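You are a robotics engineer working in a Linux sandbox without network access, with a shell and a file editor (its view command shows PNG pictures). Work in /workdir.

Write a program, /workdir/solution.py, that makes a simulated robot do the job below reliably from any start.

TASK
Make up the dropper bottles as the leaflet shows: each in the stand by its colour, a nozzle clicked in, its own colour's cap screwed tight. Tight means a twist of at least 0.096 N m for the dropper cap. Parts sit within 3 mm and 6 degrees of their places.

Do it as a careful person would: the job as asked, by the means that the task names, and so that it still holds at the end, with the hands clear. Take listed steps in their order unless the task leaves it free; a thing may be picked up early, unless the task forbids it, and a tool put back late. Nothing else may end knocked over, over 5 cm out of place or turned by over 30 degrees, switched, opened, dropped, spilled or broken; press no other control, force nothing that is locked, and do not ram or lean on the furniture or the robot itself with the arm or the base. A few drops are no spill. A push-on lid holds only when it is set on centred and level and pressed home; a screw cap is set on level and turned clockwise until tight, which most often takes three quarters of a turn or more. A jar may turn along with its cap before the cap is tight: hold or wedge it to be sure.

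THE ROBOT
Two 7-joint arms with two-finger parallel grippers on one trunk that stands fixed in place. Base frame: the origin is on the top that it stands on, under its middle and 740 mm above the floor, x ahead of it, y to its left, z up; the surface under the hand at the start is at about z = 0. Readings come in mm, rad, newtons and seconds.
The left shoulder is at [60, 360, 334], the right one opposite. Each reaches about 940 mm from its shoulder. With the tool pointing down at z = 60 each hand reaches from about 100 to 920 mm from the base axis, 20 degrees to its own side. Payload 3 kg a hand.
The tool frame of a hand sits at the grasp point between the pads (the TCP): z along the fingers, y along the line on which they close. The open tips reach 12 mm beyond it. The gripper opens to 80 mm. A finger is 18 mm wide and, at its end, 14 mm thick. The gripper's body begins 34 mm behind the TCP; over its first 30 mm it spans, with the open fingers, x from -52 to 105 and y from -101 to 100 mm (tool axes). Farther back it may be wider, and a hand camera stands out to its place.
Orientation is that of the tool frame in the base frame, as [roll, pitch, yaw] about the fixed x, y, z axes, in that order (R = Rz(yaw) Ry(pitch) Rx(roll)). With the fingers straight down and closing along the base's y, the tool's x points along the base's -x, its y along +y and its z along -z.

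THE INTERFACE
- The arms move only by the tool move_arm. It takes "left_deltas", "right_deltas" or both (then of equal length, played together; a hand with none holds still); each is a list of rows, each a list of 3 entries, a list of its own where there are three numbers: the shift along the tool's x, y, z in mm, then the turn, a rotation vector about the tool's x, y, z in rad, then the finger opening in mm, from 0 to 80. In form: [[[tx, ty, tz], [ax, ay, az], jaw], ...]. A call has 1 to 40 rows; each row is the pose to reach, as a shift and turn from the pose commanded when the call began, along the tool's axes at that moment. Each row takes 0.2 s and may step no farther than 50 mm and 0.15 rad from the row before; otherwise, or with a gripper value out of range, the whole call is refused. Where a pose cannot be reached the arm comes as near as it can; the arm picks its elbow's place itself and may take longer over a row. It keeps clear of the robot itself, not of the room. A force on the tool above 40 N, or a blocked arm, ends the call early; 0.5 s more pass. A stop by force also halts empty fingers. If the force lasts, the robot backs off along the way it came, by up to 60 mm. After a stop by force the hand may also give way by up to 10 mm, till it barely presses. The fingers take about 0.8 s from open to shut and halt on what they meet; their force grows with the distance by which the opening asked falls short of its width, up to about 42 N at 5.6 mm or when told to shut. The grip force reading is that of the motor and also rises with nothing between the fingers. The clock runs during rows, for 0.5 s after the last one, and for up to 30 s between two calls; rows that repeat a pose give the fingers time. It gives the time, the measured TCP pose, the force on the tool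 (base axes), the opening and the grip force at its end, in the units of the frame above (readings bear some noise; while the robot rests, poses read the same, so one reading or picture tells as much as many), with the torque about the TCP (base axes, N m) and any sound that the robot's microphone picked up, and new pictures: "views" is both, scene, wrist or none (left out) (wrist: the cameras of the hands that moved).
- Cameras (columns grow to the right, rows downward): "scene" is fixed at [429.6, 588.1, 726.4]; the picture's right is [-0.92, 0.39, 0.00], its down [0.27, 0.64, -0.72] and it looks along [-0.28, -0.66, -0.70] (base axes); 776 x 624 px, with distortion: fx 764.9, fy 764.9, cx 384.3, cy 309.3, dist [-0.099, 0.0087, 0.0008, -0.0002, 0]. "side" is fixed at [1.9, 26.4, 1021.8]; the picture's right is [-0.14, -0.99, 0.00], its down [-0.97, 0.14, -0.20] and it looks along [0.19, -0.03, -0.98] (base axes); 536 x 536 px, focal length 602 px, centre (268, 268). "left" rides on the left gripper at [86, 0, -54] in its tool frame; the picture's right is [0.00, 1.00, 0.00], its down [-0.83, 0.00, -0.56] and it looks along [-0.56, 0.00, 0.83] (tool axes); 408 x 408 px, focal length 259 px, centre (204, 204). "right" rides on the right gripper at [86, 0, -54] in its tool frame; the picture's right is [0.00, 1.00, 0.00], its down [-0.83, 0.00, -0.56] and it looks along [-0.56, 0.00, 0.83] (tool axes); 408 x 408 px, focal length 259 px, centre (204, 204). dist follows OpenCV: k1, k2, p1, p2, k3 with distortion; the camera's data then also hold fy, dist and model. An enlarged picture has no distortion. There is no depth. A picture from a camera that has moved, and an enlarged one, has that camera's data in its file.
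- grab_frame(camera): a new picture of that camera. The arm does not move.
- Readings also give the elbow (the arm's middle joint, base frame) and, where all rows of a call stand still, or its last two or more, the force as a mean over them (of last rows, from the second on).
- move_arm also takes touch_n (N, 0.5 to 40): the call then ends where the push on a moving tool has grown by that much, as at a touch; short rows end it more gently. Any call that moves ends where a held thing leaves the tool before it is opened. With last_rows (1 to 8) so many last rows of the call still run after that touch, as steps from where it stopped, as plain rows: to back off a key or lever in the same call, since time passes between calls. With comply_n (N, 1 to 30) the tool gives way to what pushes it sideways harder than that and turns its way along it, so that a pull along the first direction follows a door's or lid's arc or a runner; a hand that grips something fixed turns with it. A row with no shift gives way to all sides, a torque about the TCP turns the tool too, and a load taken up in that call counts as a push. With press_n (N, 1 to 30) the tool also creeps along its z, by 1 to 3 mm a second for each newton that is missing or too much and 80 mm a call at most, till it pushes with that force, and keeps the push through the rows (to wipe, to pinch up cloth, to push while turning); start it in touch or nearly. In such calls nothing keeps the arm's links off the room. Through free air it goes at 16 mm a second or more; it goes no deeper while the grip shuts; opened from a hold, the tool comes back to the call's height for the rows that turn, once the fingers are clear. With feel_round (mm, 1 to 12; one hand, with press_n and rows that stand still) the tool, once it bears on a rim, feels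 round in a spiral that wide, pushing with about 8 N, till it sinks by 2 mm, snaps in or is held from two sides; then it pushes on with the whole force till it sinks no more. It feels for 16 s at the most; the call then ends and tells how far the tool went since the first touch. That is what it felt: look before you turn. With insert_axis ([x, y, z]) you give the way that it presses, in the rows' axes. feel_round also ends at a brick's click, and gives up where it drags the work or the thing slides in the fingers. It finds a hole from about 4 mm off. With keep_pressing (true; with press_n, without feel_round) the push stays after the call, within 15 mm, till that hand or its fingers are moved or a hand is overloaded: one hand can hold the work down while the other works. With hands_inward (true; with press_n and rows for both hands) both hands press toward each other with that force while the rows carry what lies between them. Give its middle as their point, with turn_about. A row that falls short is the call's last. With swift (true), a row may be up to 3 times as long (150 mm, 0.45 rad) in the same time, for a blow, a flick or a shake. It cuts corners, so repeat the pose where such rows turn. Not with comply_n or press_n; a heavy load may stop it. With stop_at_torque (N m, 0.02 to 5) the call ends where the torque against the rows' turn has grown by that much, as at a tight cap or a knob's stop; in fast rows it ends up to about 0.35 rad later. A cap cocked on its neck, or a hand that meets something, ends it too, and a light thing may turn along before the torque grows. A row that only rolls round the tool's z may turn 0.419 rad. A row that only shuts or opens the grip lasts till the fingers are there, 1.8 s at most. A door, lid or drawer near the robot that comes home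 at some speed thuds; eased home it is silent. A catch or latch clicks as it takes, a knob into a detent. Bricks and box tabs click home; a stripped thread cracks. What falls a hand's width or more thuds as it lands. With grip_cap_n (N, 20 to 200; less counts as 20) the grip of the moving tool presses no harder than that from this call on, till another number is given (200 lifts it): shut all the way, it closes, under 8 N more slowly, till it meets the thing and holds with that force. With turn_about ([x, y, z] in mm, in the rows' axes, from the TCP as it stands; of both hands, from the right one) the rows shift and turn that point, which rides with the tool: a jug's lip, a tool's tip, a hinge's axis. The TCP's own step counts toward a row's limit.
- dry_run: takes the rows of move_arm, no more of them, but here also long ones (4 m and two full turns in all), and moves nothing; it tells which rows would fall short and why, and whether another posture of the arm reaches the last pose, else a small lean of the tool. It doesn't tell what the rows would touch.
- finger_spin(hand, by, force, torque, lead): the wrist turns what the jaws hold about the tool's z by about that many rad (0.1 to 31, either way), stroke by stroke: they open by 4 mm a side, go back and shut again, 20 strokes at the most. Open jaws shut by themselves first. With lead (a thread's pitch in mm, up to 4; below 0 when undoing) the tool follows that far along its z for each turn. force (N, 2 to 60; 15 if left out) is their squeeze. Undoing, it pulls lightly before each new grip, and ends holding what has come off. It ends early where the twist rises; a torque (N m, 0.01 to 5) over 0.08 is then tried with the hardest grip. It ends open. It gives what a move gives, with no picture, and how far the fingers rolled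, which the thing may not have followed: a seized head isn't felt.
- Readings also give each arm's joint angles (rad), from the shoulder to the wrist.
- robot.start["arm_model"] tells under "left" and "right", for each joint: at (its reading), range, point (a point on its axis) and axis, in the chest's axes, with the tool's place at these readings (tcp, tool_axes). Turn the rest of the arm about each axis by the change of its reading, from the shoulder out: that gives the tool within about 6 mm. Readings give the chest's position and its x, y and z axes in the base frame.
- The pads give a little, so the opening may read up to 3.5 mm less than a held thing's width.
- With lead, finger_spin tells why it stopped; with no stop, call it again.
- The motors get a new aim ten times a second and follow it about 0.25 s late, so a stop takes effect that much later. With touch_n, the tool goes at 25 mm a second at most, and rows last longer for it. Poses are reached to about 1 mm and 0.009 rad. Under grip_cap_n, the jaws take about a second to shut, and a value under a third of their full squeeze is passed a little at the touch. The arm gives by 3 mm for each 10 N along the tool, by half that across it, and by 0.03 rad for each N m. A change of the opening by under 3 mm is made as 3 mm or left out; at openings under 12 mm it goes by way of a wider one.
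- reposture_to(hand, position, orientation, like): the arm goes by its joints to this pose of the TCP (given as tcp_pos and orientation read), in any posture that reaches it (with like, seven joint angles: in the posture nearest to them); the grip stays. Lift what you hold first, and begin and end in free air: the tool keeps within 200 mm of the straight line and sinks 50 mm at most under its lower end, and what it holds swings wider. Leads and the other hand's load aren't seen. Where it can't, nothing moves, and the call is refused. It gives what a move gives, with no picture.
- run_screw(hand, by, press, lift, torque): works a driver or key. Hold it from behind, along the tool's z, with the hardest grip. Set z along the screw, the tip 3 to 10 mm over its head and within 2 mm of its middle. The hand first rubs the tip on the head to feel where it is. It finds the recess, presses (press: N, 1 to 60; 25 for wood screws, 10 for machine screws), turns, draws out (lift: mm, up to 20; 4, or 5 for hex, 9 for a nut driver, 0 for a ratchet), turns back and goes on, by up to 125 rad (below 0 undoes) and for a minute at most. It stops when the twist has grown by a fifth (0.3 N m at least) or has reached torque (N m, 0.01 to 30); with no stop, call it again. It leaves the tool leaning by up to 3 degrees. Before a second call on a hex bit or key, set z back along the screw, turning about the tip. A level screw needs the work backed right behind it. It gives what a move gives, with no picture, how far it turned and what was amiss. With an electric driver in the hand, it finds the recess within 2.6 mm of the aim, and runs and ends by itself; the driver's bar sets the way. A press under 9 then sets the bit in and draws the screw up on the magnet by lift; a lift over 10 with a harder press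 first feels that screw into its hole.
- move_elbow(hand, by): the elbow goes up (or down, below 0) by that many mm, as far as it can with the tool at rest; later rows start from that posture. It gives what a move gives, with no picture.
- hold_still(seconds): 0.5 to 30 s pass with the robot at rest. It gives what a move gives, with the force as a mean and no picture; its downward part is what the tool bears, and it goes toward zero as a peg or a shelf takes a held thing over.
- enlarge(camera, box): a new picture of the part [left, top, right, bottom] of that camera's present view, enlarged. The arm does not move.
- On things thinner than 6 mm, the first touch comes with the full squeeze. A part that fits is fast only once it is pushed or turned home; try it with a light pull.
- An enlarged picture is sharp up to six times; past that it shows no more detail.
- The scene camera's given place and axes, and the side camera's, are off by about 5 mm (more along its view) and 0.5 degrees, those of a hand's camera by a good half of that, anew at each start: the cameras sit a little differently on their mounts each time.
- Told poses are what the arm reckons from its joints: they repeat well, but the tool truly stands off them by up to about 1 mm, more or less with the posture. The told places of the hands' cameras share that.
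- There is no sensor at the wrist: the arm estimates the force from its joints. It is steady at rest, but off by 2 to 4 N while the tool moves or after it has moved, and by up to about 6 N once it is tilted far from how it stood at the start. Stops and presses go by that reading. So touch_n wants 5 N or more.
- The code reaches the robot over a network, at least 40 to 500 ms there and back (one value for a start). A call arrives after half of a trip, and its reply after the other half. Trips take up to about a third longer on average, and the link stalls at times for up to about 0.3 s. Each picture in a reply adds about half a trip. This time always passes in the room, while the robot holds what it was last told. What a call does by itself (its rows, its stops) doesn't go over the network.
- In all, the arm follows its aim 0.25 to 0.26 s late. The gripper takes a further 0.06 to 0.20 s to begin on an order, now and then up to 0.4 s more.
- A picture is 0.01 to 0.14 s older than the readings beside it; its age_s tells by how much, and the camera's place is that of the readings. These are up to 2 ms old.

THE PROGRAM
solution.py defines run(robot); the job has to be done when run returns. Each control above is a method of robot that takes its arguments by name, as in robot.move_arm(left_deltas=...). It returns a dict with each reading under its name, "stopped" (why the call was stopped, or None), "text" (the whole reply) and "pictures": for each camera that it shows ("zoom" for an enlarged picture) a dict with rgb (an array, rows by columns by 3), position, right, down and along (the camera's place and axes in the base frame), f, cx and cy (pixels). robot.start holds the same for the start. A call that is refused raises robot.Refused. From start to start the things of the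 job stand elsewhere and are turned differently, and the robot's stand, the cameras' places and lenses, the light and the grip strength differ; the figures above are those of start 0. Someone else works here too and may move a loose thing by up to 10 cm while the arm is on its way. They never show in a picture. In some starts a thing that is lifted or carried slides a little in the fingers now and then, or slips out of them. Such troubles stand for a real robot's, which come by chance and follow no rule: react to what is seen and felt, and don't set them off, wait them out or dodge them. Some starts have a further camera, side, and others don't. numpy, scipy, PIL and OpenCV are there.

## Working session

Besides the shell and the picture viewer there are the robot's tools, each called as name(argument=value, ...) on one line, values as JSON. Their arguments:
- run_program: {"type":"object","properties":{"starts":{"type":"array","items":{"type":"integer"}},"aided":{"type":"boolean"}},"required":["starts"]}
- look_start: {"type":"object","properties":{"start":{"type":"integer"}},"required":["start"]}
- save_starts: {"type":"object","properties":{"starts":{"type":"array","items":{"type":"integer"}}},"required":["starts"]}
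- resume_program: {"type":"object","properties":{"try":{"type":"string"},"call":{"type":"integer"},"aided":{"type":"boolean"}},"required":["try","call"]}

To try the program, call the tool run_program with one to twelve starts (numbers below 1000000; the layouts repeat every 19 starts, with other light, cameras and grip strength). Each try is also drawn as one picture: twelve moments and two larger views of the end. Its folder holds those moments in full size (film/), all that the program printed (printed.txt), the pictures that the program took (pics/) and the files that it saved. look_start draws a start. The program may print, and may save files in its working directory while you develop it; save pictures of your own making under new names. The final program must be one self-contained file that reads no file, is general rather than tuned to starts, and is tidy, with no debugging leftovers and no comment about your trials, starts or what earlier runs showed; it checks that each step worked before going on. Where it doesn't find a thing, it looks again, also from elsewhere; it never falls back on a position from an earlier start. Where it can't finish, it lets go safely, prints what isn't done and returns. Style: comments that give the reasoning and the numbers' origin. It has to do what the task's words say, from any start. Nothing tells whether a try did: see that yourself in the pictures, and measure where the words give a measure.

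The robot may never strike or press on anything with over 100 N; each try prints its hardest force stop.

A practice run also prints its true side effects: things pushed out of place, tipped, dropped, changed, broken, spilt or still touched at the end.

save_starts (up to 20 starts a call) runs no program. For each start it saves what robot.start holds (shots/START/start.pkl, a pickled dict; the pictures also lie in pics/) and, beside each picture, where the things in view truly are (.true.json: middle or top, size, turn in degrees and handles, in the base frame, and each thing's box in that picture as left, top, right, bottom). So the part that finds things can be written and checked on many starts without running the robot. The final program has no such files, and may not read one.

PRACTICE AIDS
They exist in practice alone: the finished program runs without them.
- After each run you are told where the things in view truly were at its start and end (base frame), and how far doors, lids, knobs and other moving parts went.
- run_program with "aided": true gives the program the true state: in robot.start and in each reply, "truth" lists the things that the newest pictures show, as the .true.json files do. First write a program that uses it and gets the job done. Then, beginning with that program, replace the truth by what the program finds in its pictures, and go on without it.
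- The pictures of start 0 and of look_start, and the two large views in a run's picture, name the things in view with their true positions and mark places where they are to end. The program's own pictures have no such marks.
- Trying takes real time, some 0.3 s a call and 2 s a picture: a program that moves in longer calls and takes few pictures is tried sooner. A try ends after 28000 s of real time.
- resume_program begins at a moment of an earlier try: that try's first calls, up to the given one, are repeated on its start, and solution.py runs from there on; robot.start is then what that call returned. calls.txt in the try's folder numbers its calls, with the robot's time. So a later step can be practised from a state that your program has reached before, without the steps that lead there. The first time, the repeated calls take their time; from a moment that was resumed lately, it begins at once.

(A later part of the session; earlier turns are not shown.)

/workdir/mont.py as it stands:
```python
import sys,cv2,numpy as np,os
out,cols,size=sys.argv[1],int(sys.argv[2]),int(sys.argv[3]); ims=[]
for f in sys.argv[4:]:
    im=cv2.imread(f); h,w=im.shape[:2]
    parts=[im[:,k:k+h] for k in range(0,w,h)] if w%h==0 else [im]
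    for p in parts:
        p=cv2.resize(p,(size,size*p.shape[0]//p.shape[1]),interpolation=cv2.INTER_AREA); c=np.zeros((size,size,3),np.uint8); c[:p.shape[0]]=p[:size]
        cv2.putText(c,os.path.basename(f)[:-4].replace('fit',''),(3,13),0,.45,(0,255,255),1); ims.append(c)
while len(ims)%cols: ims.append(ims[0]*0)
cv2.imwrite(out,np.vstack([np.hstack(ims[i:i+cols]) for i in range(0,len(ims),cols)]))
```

run_program(starts=[39,40,44,46,47,50])

```text
start 39: the program ran to its end; ended at 1585 s after 1028 calls; force stops 0; side effects: none; picture: runs/042_start39/film.png
truly, at the start (base frame, mm): bottle stand middle [350.0, 29.0, 13.0], turned 48.0 degrees; paint bottle middle [245.0, 188.0, 39.0], turned -118.0 degrees; paint bottle middle [421.0, 212.0, 39.0], turned 36.0 degrees; paint bottle middle [121.0, 53.0, 39.0], turned 84.0 degrees; dropper nozzle middle [203.0, -149.0, 6.0], turned -25.0 degrees; dropper cap middle [411.0, -350.0, 13.0], turned -57.0 degrees; dropper nozzle middle [296.0, -118.0, 6.0], turned -177.0 degrees; dropper cap middle [141.0, -183.0, 13.0], turned 129.0 degrees; dropper nozzle middle [413.0, -217.0, 6.0], turned 133.0 degrees; dropper cap middle [222.0, -266.0, 13.0], turned -81.0 degrees; dropper leaflet middle [587.0, -85.0, 133.0], turned -85.0 degrees; nozzle holder middle [330.0, -175.0, 8.0], turned -90.0 degrees; box lid middle [595.0, 460.0, 147.0], turned -90.0 degrees; paint pot middle [630.0, -470.0, 44.0], turned -93.0 degrees; storage box middle [595.0, 460.0, 76.0], turned -90.0 degrees; paint pot middle [580.0, -560.0, 44.0], turned -66.0 degrees
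truly, at the end (base frame, mm): bottle stand middle [351.0, 29.0, 13.0], turned 48.0 degrees; paint bottle middle [301.0, -11.0, 43.0], turned -44.0 degrees; paint bottle middle [343.0, 36.0, 43.0], turned 47.0 degrees; paint bottle middle [385.0, 83.0, 43.0], turned 138.0 degrees; dropper nozzle middle [301.0, -11.0, 92.0], turned 167.0 degrees; dropper cap middle [301.0, -11.0, 90.0], turned -147.0 degrees; dropper nozzle middle [343.0, 36.0, 92.0], turned 167.0 degrees; dropper cap middle [343.0, 36.0, 90.0], turned 62.0 degrees; dropper nozzle middle [385.0, 83.0, 92.0], turned 153.0 degrees; dropper cap middle [385.0, 83.0, 90.0], turned 35.0 degrees
the nozzle cannot be taken as planned; planning anew
All three bottles are made up.

start 40: the program ran to its end; ended at 1565 s after 1000 calls; force stops 0; side effects: none; picture: runs/042_start40/film.png
truly, at the start (base frame, mm): bottle stand middle [368.0, 42.0, 13.0], turned -118.0 degrees; paint bottle middle [329.0, 236.0, 39.0], turned -64.0 degrees; paint bottle middle [436.0, 192.0, 39.0], turned 87.0 degrees; paint bottle middle [234.0, 31.0, 39.0], turned 86.0 degrees; dropper nozzle middle [148.0, -57.0, 6.0], turned -152.0 degrees; dropper cap middle [386.0, -292.0, 13.0], turned 40.0 degrees; dropper nozzle middle [343.0, -211.0, 6.0], turned -112.0 degrees; dropper cap middle [274.0, -299.0, 13.0], turned 141.0 degrees; dropper nozzle middle [431.0, -164.0, 6.0], turned -180.0 degrees; dropper cap middle [215.0, -212.0, 13.0], turned -67.0 degrees; dropper leaflet middle [599.0, 20.0, 133.0], turned -86.0 degrees; paint pot middle [630.0, -470.0, 44.0], turned -93.0 degrees; box lid middle [595.0, 460.0, 147.0], turned -90.0 degrees; nozzle holder middle [330.0, -175.0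, 8.0], turned -90.0 degrees; paint pot middle [580.0, -560.0, 44.0], turned -66.0 degrees; storage box middle [595.0, 460.0, 76.0], turned -90.0 degrees
truly, at the end (base frame, mm): bottle stand middle [369.0, 44.0, 13.0], turned -118.0 degrees; paint bottle middle [407.0, 96.0, 43.0], turned -117.0 degrees; paint bottle middle [377.0, 38.0, 43.0], turned 62.0 degrees; paint bottle middle [348.0, -18.0, 43.0], turned -118.0 degrees; dropper nozzle middle [348.0, -18.0, 92.0], turned 180.0 degrees; dropper cap middle [407.0, 96.0, 90.0], turned 48.0 degrees; dropper nozzle middle [377.0, 38.0, 92.0], turned 91.0 degrees; dropper cap middle [377.0, 38.0, 90.0], turned 47.0 degrees; dropper nozzle middle [407.0, 96.0, 92.0], turned 156.0 degrees; dropper cap middle [348.0, -18.0, 90.0], turned 47.0 degrees
All three bottles are made up.

start 44: the program ran to its end; ended at 1457 s after 935 calls; force stops 0; side effects: none; picture: runs/042_start44/film.png
truly, at the start (base frame, mm): bottle stand middle [257.0, 11.0, 13.0], turned -154.0 degrees; paint bottle middle [90.0, 156.0, 39.0], turned -97.0 degrees; paint bottle middle [446.0, 189.0, 39.0], turned -82.0 degrees; paint bottle middle [287.0, 207.0, 39.0], turned 149.0 degrees; dropper nozzle middle [417.0, 10.0, 6.0], turned 158.0 degrees; dropper cap middle [488.0, -328.0, 13.0], turned 4.0 degrees; dropper nozzle middle [456.0, -127.0, 6.0], turned -50.0 degrees; dropper cap middle [206.0, -234.0, 13.0], turned 48.0 degrees; dropper nozzle middle [476.0, -268.0, 6.0], turned -62.0 degrees; dropper cap middle [378.0, -305.0, 13.0], turned -96.0 degrees; box lid middle [595.0, 460.0, 147.0], turned -90.0 degrees; storage box middle [595.0, 460.0, 76.0], turned -90.0 degrees; paint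 pot middle [630.0, -470.0, 44.0], turned -93.0 degrees; dropper leaflet middle [609.0, 6.0, 133.0], turned -88.0 degrees; paint pot middle [580.0, -560.0, 44.0], turned -66.0 degrees; nozzle holder middle [330.0, -175.0, 8.0], turned -90.0 degrees
truly, at the end (base frame, mm): bottle stand middle [258.0, 11.0, 13.0], turned -154.0 degrees; paint bottle middle [321.0, 30.0, 43.0], turned -156.0 degrees; paint bottle middle [263.0, 1.0, 43.0], turned -65.0 degrees; paint bottle middle [205.0, -26.0, 43.0], turned -156.0 degrees; dropper nozzle middle [263.0, 1.0, 92.0], turned 144.0 degrees; dropper cap middle [321.0, 30.0, 90.0], turned -156.0 degrees; dropper nozzle middle [321.0, 30.0, 92.0], turned -158.0 degrees; dropper cap middle [263.0, 1.0, 90.0], turned 56.0 degrees; dropper nozzle middle [205.0, -26.0, 92.0], turned 156.0 degrees; dropper cap middle [205.0, -26.0, 90.0], turned -156.0 degrees
All three bottles are made up.

start 46: the program ran to its end; ended at 2178 s after 1354 calls; force stops 0; side effects: none; picture: runs/042_start46/film.png
truly, at the start (base frame, mm): bottle stand middle [308.0, 86.0, 13.0], turned -114.0 degrees; paint bottle middle [171.0, 193.0, 39.0], turned -74.0 degrees; paint bottle middle [406.0, 269.0, 39.0], turned 73.0 degrees; paint bottle middle [272.0, 264.0, 39.0], turned -114.0 degrees; dropper nozzle middle [285.0, -229.0, 6.0], turned -44.0 degrees; dropper cap middle [547.0, -246.0, 13.0], turned 102.0 degrees; dropper nozzle middle [281.0, -77.0, 26.0], turned -86.0 degrees; dropper cap middle [180.0, -154.0, 13.0], turned -73.0 degrees; dropper nozzle middle [355.0, -53.0, 6.0], turned 23.0 degrees; dropper cap middle [391.0, -204.0, 13.0], turned -80.0 degrees; dropper leaflet middle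 [592.0, 145.0, 133.0], turned -85.0 degrees; box lid middle [595.0, 560.0, 147.0], turned -90.0 degrees; paint pot middle [630.0, -370.0, 44.0], turned -93.0 degrees; storage box middle [595.0, 560.0, 76.0], turned -90.0 degrees; nozzle holder middle [281.0, -77.0, 8.0], turned -86.0 degrees; paint pot middle [580.0, -460.0, 44.0], turned -66.0 degrees
truly, at the end (base frame, mm): bottle stand middle [309.0, 88.0, 13.0], turned -114.0 degrees; paint bottle middle [345.0, 142.0, 43.0], turned 66.0 degrees; paint bottle middle [318.0, 84.0, 43.0], turned 65.0 degrees; paint bottle middle [292.0, 25.0, 43.0], turned 66.0 degrees; dropper nozzle middle [345.0, 142.0, 92.0], turned -174.0 degrees; dropper cap middle [345.0, 142.0, 90.0], turned 52.0 degrees; dropper nozzle middle [292.0, 25.0, 92.0], turned -80.0 degrees; dropper cap middle [318.0, 84.0, 90.0], turned 50.0 degrees; dropper nozzle middle [318.0, 84.0, 92.0], turned 123.0 degrees; dropper cap middle [292.0, 25.0, 90.0], turned 68.0 degrees
the nozzle slipped out of the left hand; looking again
the yellow bottle has slid in the right hand; planning anew
the yellow bottle slipped out of the right hand; looking again
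the yellow bottle slipped out of the right hand; looking again
the nozzle has slid in the right hand; planning anew
All three bottles are made up.

start 47: the program ran to its end; ended at 1378 s after 1143 calls; force stops 0; side effects: none; picture: runs/042_start47/film.png
truly, at the start (base frame, mm): bottle stand middle [325.0, 23.0, 13.0], turned -88.0 degrees; paint bottle middle [216.0, 211.0, 39.0], turned 15.0 degrees; paint bottle middle [436.0, 146.0, 39.0], turned -48.0 degrees; paint bottle middle [202.0, 101.0, 39.0], turned 1.0 degrees; dropper nozzle middle [188.0, -148.0, 6.0], turned -147.0 degrees; dropper cap middle [442.0, -261.0, 13.0], turned 107.0 degrees; dropper nozzle middle [344.0, -138.0, 6.0], turned 80.0 degrees; dropper cap middle [226.0, -270.0, 13.0], turned 174.0 degrees; dropper nozzle middle [423.0, -107.0, 6.0], turned -78.0 degrees; dropper cap middle [449.0, -333.0, 13.0], turned 112.0 degrees; box lid middle [595.0, 460.0, 147.0], turned -90.0 degrees; paint pot middle [630.0, -470.0, 44.0], turned -93.0 degrees; dropper leaflet middle [589.0, 43.0, 133.0], turned -89.0 degrees; nozzle holder middle [340.0, -181.0, 8.0], turned -90.0 degrees; storage box middle [595.0, 460.0, 76.0], turned -90.0 degrees; paint pot middle [580.0, -560.0, 44.0], turned -66.0 degrees
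truly, at the end (base frame, mm): bottle stand middle [326.0, 25.0, 13.0], turned -88.0 degrees; paint bottle middle [333.0, 89.0, 43.0], turned 1.0 degrees; paint bottle middle [336.0, 25.0, 43.0], turned 1.0 degrees; paint bottle middle [338.0, -39.0, 43.0], turned 2.0 degrees; dropper nozzle middle [338.0, -38.0, 92.0], turned 167.0 degrees; dropper cap middle [333.0, 89.0, 90.0], turned 70.0 degrees; dropper nozzle middle [333.0, 90.0, 92.0], turned -123.0 degrees; dropper cap middle [336.0, 25.0, 90.0], turned 47.0 degrees; dropper nozzle middle [336.0, 25.0, 92.0], turned -175.0 degrees; dropper cap middle [338.0, -39.0, 90.0], turned 63.0 degrees
All three bottles are made up.

start 50: the program ran to its end; ended at 1463 s after 963 calls; force stops 0; side effects: none; picture: runs/042_start50/film.png
truly, at the start (base frame, mm): bottle stand middle [257.0, 141.0, 13.0], turned -175.0 degrees; paint bottle middle [359.0, 272.0, 39.0], turned 120.0 degrees; paint bottle middle [411.0, 148.0, 39.0], turned -79.0 degrees; paint bottle middle [267.0, 267.0, 39.0], turned -159.0 degrees; dropper nozzle middle [106.0, 35.0, 6.0], turned -163.0 degrees; dropper cap middle [415.0, -178.0, 13.0], turned 22.0 degrees; dropper nozzle middle [302.0, 30.0, 26.0], turned -88.0 degrees; dropper cap middle [201.0, -87.0, 13.0], turned -15.0 degrees; dropper nozzle middle [469.0, -21.0, 6.0], turned -3.0 degrees; dropper cap middle [320.0, -99.0, 13.0], turned -96.0 degrees; box lid middle [595.0, 560.0, 147.0], turned -90.0 degrees; storage box middle [595.0, 560.0, 76.0], turned -90.0 degrees; dropper leaflet middle [610.0, 79.0, 133.0], turned -90.0 degrees; nozzle holder middle [302.0, 30.0, 8.0], turned -88.0 degrees; paint pot middle [630.0, -370.0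, 44.0], turned -93.0 degrees
truly, at the end (base frame, mm): bottle stand middle [257.0, 143.0, 13.0], turned -176.0 degrees; paint bottle middle [322.0, 137.0, 43.0], turned 94.0 degrees; paint bottle middle [258.0, 132.0, 43.0], turned -86.0 degrees; paint bottle middle [194.0, 128.0, 43.0], turned 4.0 degrees; dropper nozzle middle [258.0, 133.0, 92.0], turned -131.0 degrees; dropper cap middle [322.0, 137.0, 90.0], turned 64.0 degrees; dropper nozzle middle [194.0, 128.0, 92.0], turned -70.0 degrees; dropper cap middle [258.0, 132.0, 90.0], turned 63.0 degrees; dropper nozzle middle [322.0, 138.0, 92.0], turned -175.0 degrees; dropper cap middle [194.0, 128.0, 90.0], turned 79.0 degrees
the nozzle cannot be taken as planned; planning anew
All three bottles are made up.
```

```bash
cd /workdir && rm -rf src_bak_042 && cp -r src src_bak_042 && python brief.py q 042 | grep -v refuses | sed -E 's/ w2[45]\.[0-9]//g; s/m\.[0-9]+//g; s/ T[45]\.[0-9]+ / /g' | grep -vE "^[0-9]+ (nozzle|[a-z]+ bottle) [lr] (give|fit) c[0-9.]+$" | cut -c1-150; grep -c "does not go in\|-> False" runs/042*/log.txt; python - <<'EOF'
import cv2
ims=[cv2.imread(f'/workdir/runs/042_start{s}/film.png') for s in (46,47)]
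import numpy as np
cv2.imwrite('/tmp/m.png',np.vstack([im[600:] for im in ims]))
EOF
```

```text
== 042_start39
  SURVEY missing []
65 blue cap l move c3.4 PUT_DOWN
136 nozzle l move c2.2 PUT_DOWN
  !!! the nozzle cannot be taken as planned; planning anew
682 nozzle l move c1.9 PUT_DOWN
878 blue cap l give c0.4 z97.1 z95.2 z92.9 z90.3 T0.49! z89.3
1106 yellow cap l give c2.4 z96.8 z95.1 z92.5 z90.0 T0.70! z89.4
1354 red cap r give c3.0 z97.8 z95.4 z93.0 z90.4 T0.19! z90.3
  !!! All three bottles are made up.
END 1427.1765365600586
== 042_start40
  SURVEY missing []
68 nozzle l move c4.4 PUT_DOWN
132 nozzle l move c3.7 PUT_DOWN (resting nozzle #9 0.22)
845 yellow cap l give c0.3 z97.8 z95.3 z93. z90.4 T0.87! z90.3
1103 red cap l give c0.3 z98.2 z95.6 z93.2 z90.9 T0.56! z90.4
1335 blue cap l give c1.3 z98.1 z95.6 z93.2 z90.9 T0.97! z90.3
  !!! All three bottles are made up.
END 1375.9462552070618
== 042_start44
  SURVEY missing []
64 red cap r move c0.4 PUT_DOWN
756 yellow cap l give c0.3 z97.6 z95.3 z92.6 z90.3 T0.97! z90.1
999 red cap r give c1.2 z97.6 z95.2 z92.7 z90.1 T0.66! z89.8
1220 blue cap r give c5.6 (resting cap #81 0.39) (look_at_seat nozzle #87 0.49) z97.5 z94.9 z92.6 z90.0 T0.55! z89.8
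  !!! All three bottles are made up.
END 1288.2174537181854
== 042_start46
  SURVEY missing []
71 nozzle l move c3.8 PUT_DOWN
  !!! the nozzle slipped out of the left hand; looking again
  SURVEY missing []
188 nozzle l move c0.5 PUT_DOWN
360 red bottle r fit c1.4 (seat stand #18 0.49)
  !!! the yellow bottle has slid in the right hand; planning anew PUT_DOWN
  !!! the yellow bottle slipped out of the right hand; looking again
  SURVEY missing [] RESUME
633 yellow bottle r move c0.5
  !!! the yellow bottle slipped out of the right hand; looking again
  SURVEY missing []
732 yellow bottle r move c1.1 PUT_DOWN
798 yellow bottle r fit c3.5 PUT_DOWN
  !!! the nozzle has slid in the right hand; planning anew PUT_DOWN
1428 red cap l give c0.3 z97.5 z95.5 z92.8 z90.5 T0.54! z90.1
1675 yellow cap l give c0.6 z97.2 z94.8 z92.3 z90.2 T0.72! z89.7
1932 blue cap l give c2.3 z97.8 z95.3 z92.7 z90.4 T0.74! z89.7
  !!! All three bottles are made up.
END 1808.3317494392395
== 042_start47
  SURVEY missing []
40 nozzle l move c3.1 PUT_DOWN (resting nozzle #4 0.28)
94 yellow cap l move c0.6 PUT_DOWN
138 nozzle l move c4.3 PUT_DOWN
375 nozzle l give c0.3 (look_at_seat neck #41 0.50) (look_at_seat neck #44 0.49)
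765 yellow cap l give c0.3 z98.3 z95.8 z93.5 z91.2 T0.95! z90.2
972 red cap l give c0.3 (look_at_seat nozzle #88 0.51) z98.3 z96.0 z93.5 z91.2 T0.59! z90.8
1160 blue cap l give c0.3 (resting cap #98 0.53) z98.6 z96.5 z93.6 z91.6 T1.31! z90.7
  !!! All three bottles are made up.
END 1241.7471170425415
== 042_start50
  SURVEY missing []
65 nozzle r move c2.6 PUT_DOWN
141 nozzle r move c7.4 PUT_DOWN (resting nozzle #8 0.20)
  !!! the nozzle cannot be taken as planned; planning anew
770 red cap l give c0.3 z98.1 z95.6 z93.4 z90.8 T0.71! z90.2
1000 yellow cap l give c0.4 (look_at_seat nozzle #76 0.44) z97.5 z95.3 z92.8 z90.3 T0.91! z90.0
1233 blue cap l give c4.9 z97.6 z95.4 z93.0 z90.9 T0.77! z90.1
  !!! All three bottles are made up.
END 1288.4850573539734
runs/042_start39/log.txt:9
runs/042_start40/log.txt:9
runs/042_start44/log.txt:9
runs/042_start46/log.txt:9
runs/042_start47/log.txt:11
runs/042_start50/log.txt:9
```

View /tmp/m.png

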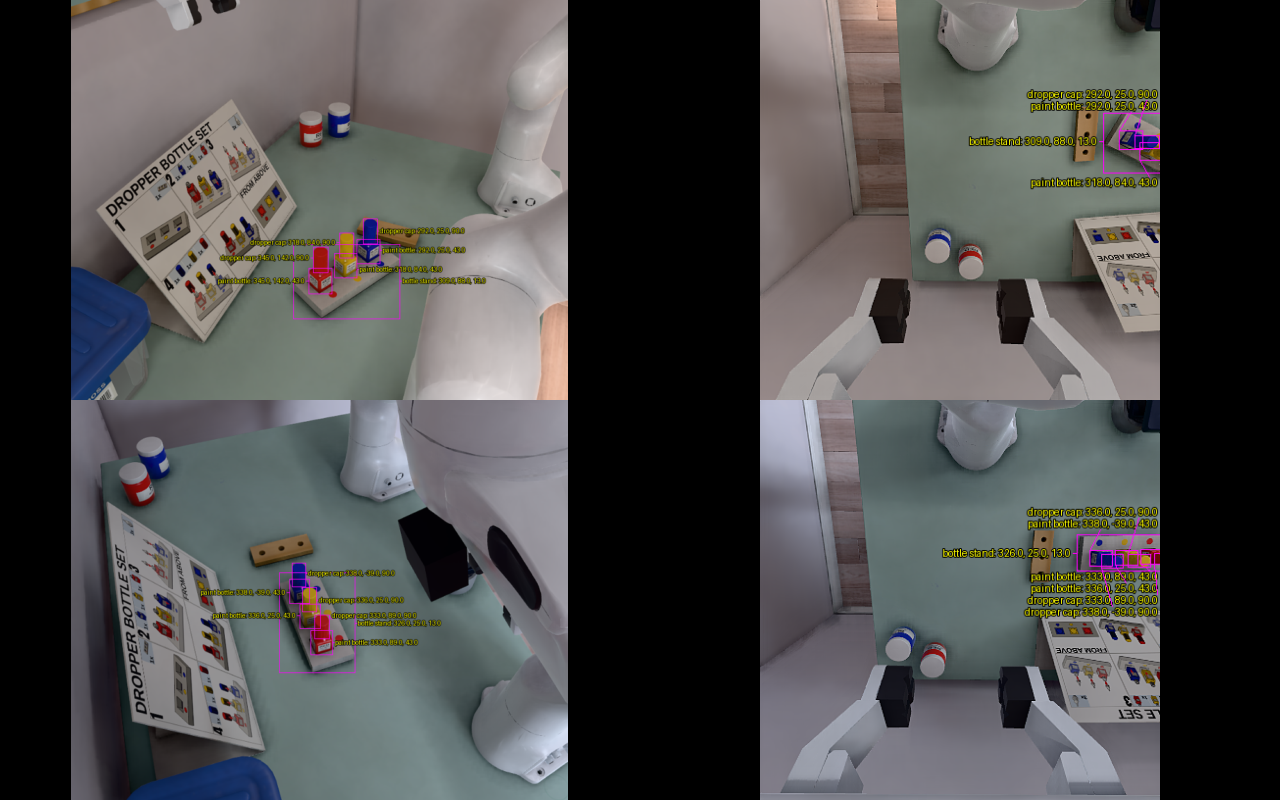

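```bash
cd /workdir && awk '/^TAKE t=375/,/^TAKE t=[5-9]/' runs/042_start47/log.txt | awk '/^PUT_IN/,0' | grep -E "look_at|measure_held|->|snap" | cut -c1-150; python mont.py /tmp/m.png 3 400 runs/042_start47/fit04[147]*.jpg runs/042_start47/fit088*.jpg runs/042_start50/fit076*.jpg runs/042_start44/fit087*.jpg; for s in 39 40 44 46 47 50; do awk '/^PUT_IN/{n=0} /^LOWER/{n++} /^SCREW/{printf "%d ", n}' runs/042_start$s/log.txt; done
```

```text
   look_at_seat neck #38 match=0.85 fits=3 d=[0.57 0.79 0.  ] w=[0. 0. 0.] at=[332.2   89.25   3.9 ]
   measure_held nozzle #39 match=0.95 fits=1 d=[-1.33 -0.03  1.97] w=[ 0.   -0.03 -0.  ] at=[331.52  90.02 114.74]
   measure_held nozzle #40 match=0.88 fits=1 d=[-1.54 -0.03  1.63] w=[-0.  0. -0.] at=[331.81  91.03  93.38]
   -> False
   look_at_seat neck #41 match=0.50 fits=3 d=[ 0.13 -0.58  0.  ] w=[0. 0. 0.] at=[331.76  87.88   3.9 ]
   measure_held nozzle #42 match=0.99 fits=1 d=[-0.17  0.    0.  ] w=[-0.    0.08  0.  ] at=[331.34  87.04 113.13]
   measure_held nozzle #43 match=0.97 fits=1 d=[0.03 0.04 0.11] w=[-0.    0.06  0.  ] at=[331.63  86.99  94.68]
   -> False
   look_at_seat neck #44 match=0.49 fits=3 d=[ 0.01 -0.38  0.  ] w=[0. 0. 0.] at=[331.64  88.09   3.9 ]
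   measure_held nozzle #45 match=0.92 fits=1 d=[-0.36  0.07  0.06] w=[ 0.  0. -0.] at=[331.16  86.74 113.12]
   measure_held nozzle #46 match=0.92 fits=1 d=[-0.41 -0.03  0.3 ] w=[ 0.    0.01 -0.  ] at=[331.53  88.5   94.26]
      530.5 r move_arm 1  p=[333.1, 90.3, 98.4] F=[-4.2, -3.1, 26.3] Mz=0.02 w=10.9  ['heard: snap']
   -> True
   look_at_seat nozzle #47 match=0.93 fits=6 d=[1.23 1.82 1.13] w=[0. 0. 0.] at=[332.87  89.9   82.93]
1 1 1 2 1 1 3 1 1 1 1 2 2 2 8 2 1 1 
```

View /tmp/m.png

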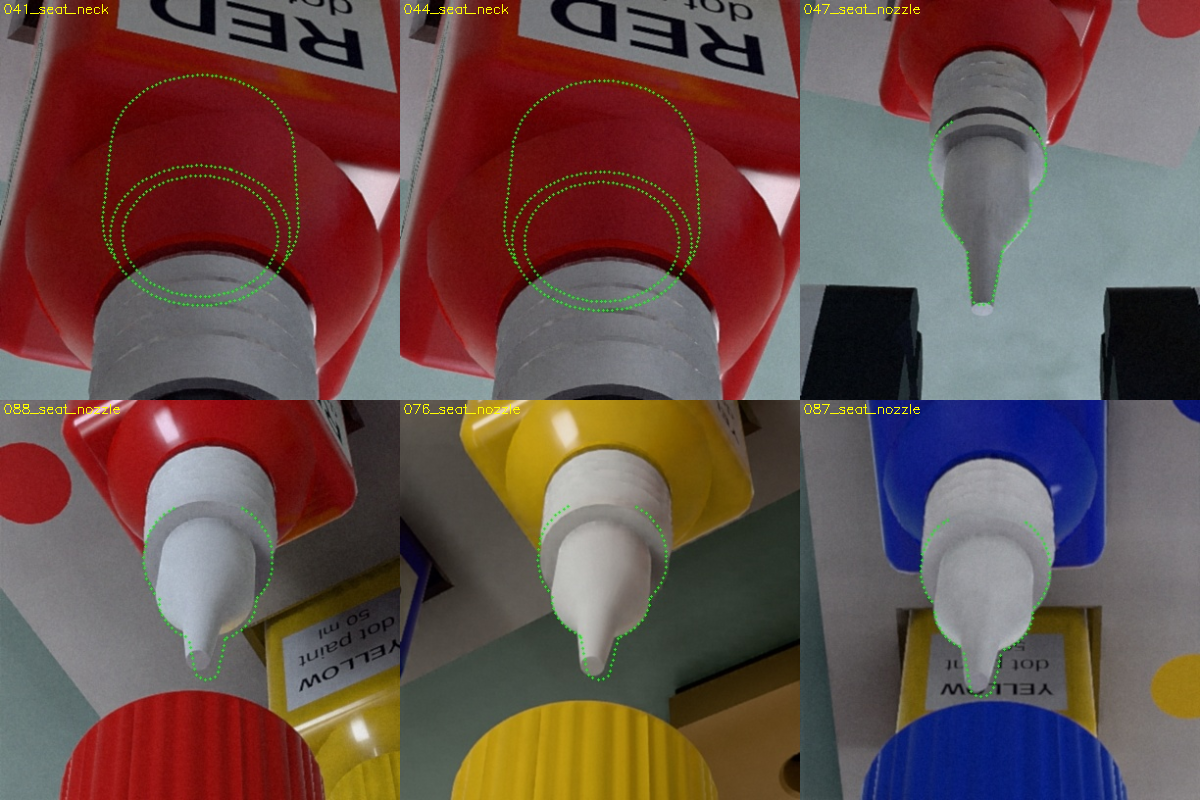

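```bash
cd /workdir && grep -n "" runs/042_start47/log.txt | awk -F: '{print}' | sed -n '1,400p' | grep -n -i -E "PRESS|seat" | head -40
```

```text
127:127:   measure_seat stand #17 match=0.67 fits=2 d=[-0.16  1.05  0.  ] w=[0. 0. 0.] at=[325.76  24.53   0.  ]
139:139:   look_at_seat neck #19 match=0.85 fits=6 d=[-0.06 -0.42  1.29] w=[0. 0. 0.] at=[331.92  88.38   5.19]
158:158:   measure_seat stand #23 match=0.66 fits=2 d=[-0.66 -0.06  0.  ] w=[0. 0. 0.] at=[325.09  24.41   0.  ]
185:185:   look_at_seat neck #25 match=0.77 fits=6 d=[ 0.36 -0.51  1.64] w=[0. 0. 0.] at=[337.5  -39.6    5.54]
210:210:   measure_seat stand #29 match=0.62 fits=2 d=[ 0.52 -0.29  0.  ] w=[ 0.  0. -0.] at=[325.61  24.11   0.  ]
222:222:   look_at_seat neck #31 match=0.77 fits=6 d=[ 0.67 -1.69  1.91] w=[0. 0. 0.] at=[335.27  22.84   5.81]
265:265:   look_at_seat neck #38 match=0.85 fits=3 d=[0.57 0.79 0.  ] w=[0. 0. 0.] at=[332.2   89.25   3.9 ]
272:272:PRESS t=455 real=358 right
286:286:   look_at_seat neck #41 match=0.50 fits=3 d=[ 0.13 -0.58  0.  ] w=[0. 0. 0.] at=[331.76  87.88   3.9 ]
295:295:PRESS t=485 real=394 right
309:309:   look_at_seat neck #44 match=0.49 fits=3 d=[ 0.01 -0.38  0.  ] w=[0. 0. 0.] at=[331.64  88.09   3.9 ]
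315:315:PRESS t=509 real=421 right
332:332:   look_at_seat nozzle #47 match=0.93 fits=6 d=[1.23 1.82 1.13] w=[0. 0. 0.] at=[332.87  89.9   82.93]
379:379:   look_at_seat neck #54 match=0.83 fits=3 d=[0.41 0.03 0.  ] w=[0. 0. 0.] at=[335.01  24.57   3.9 ]
385:385:PRESS t=622 real=516 right
```

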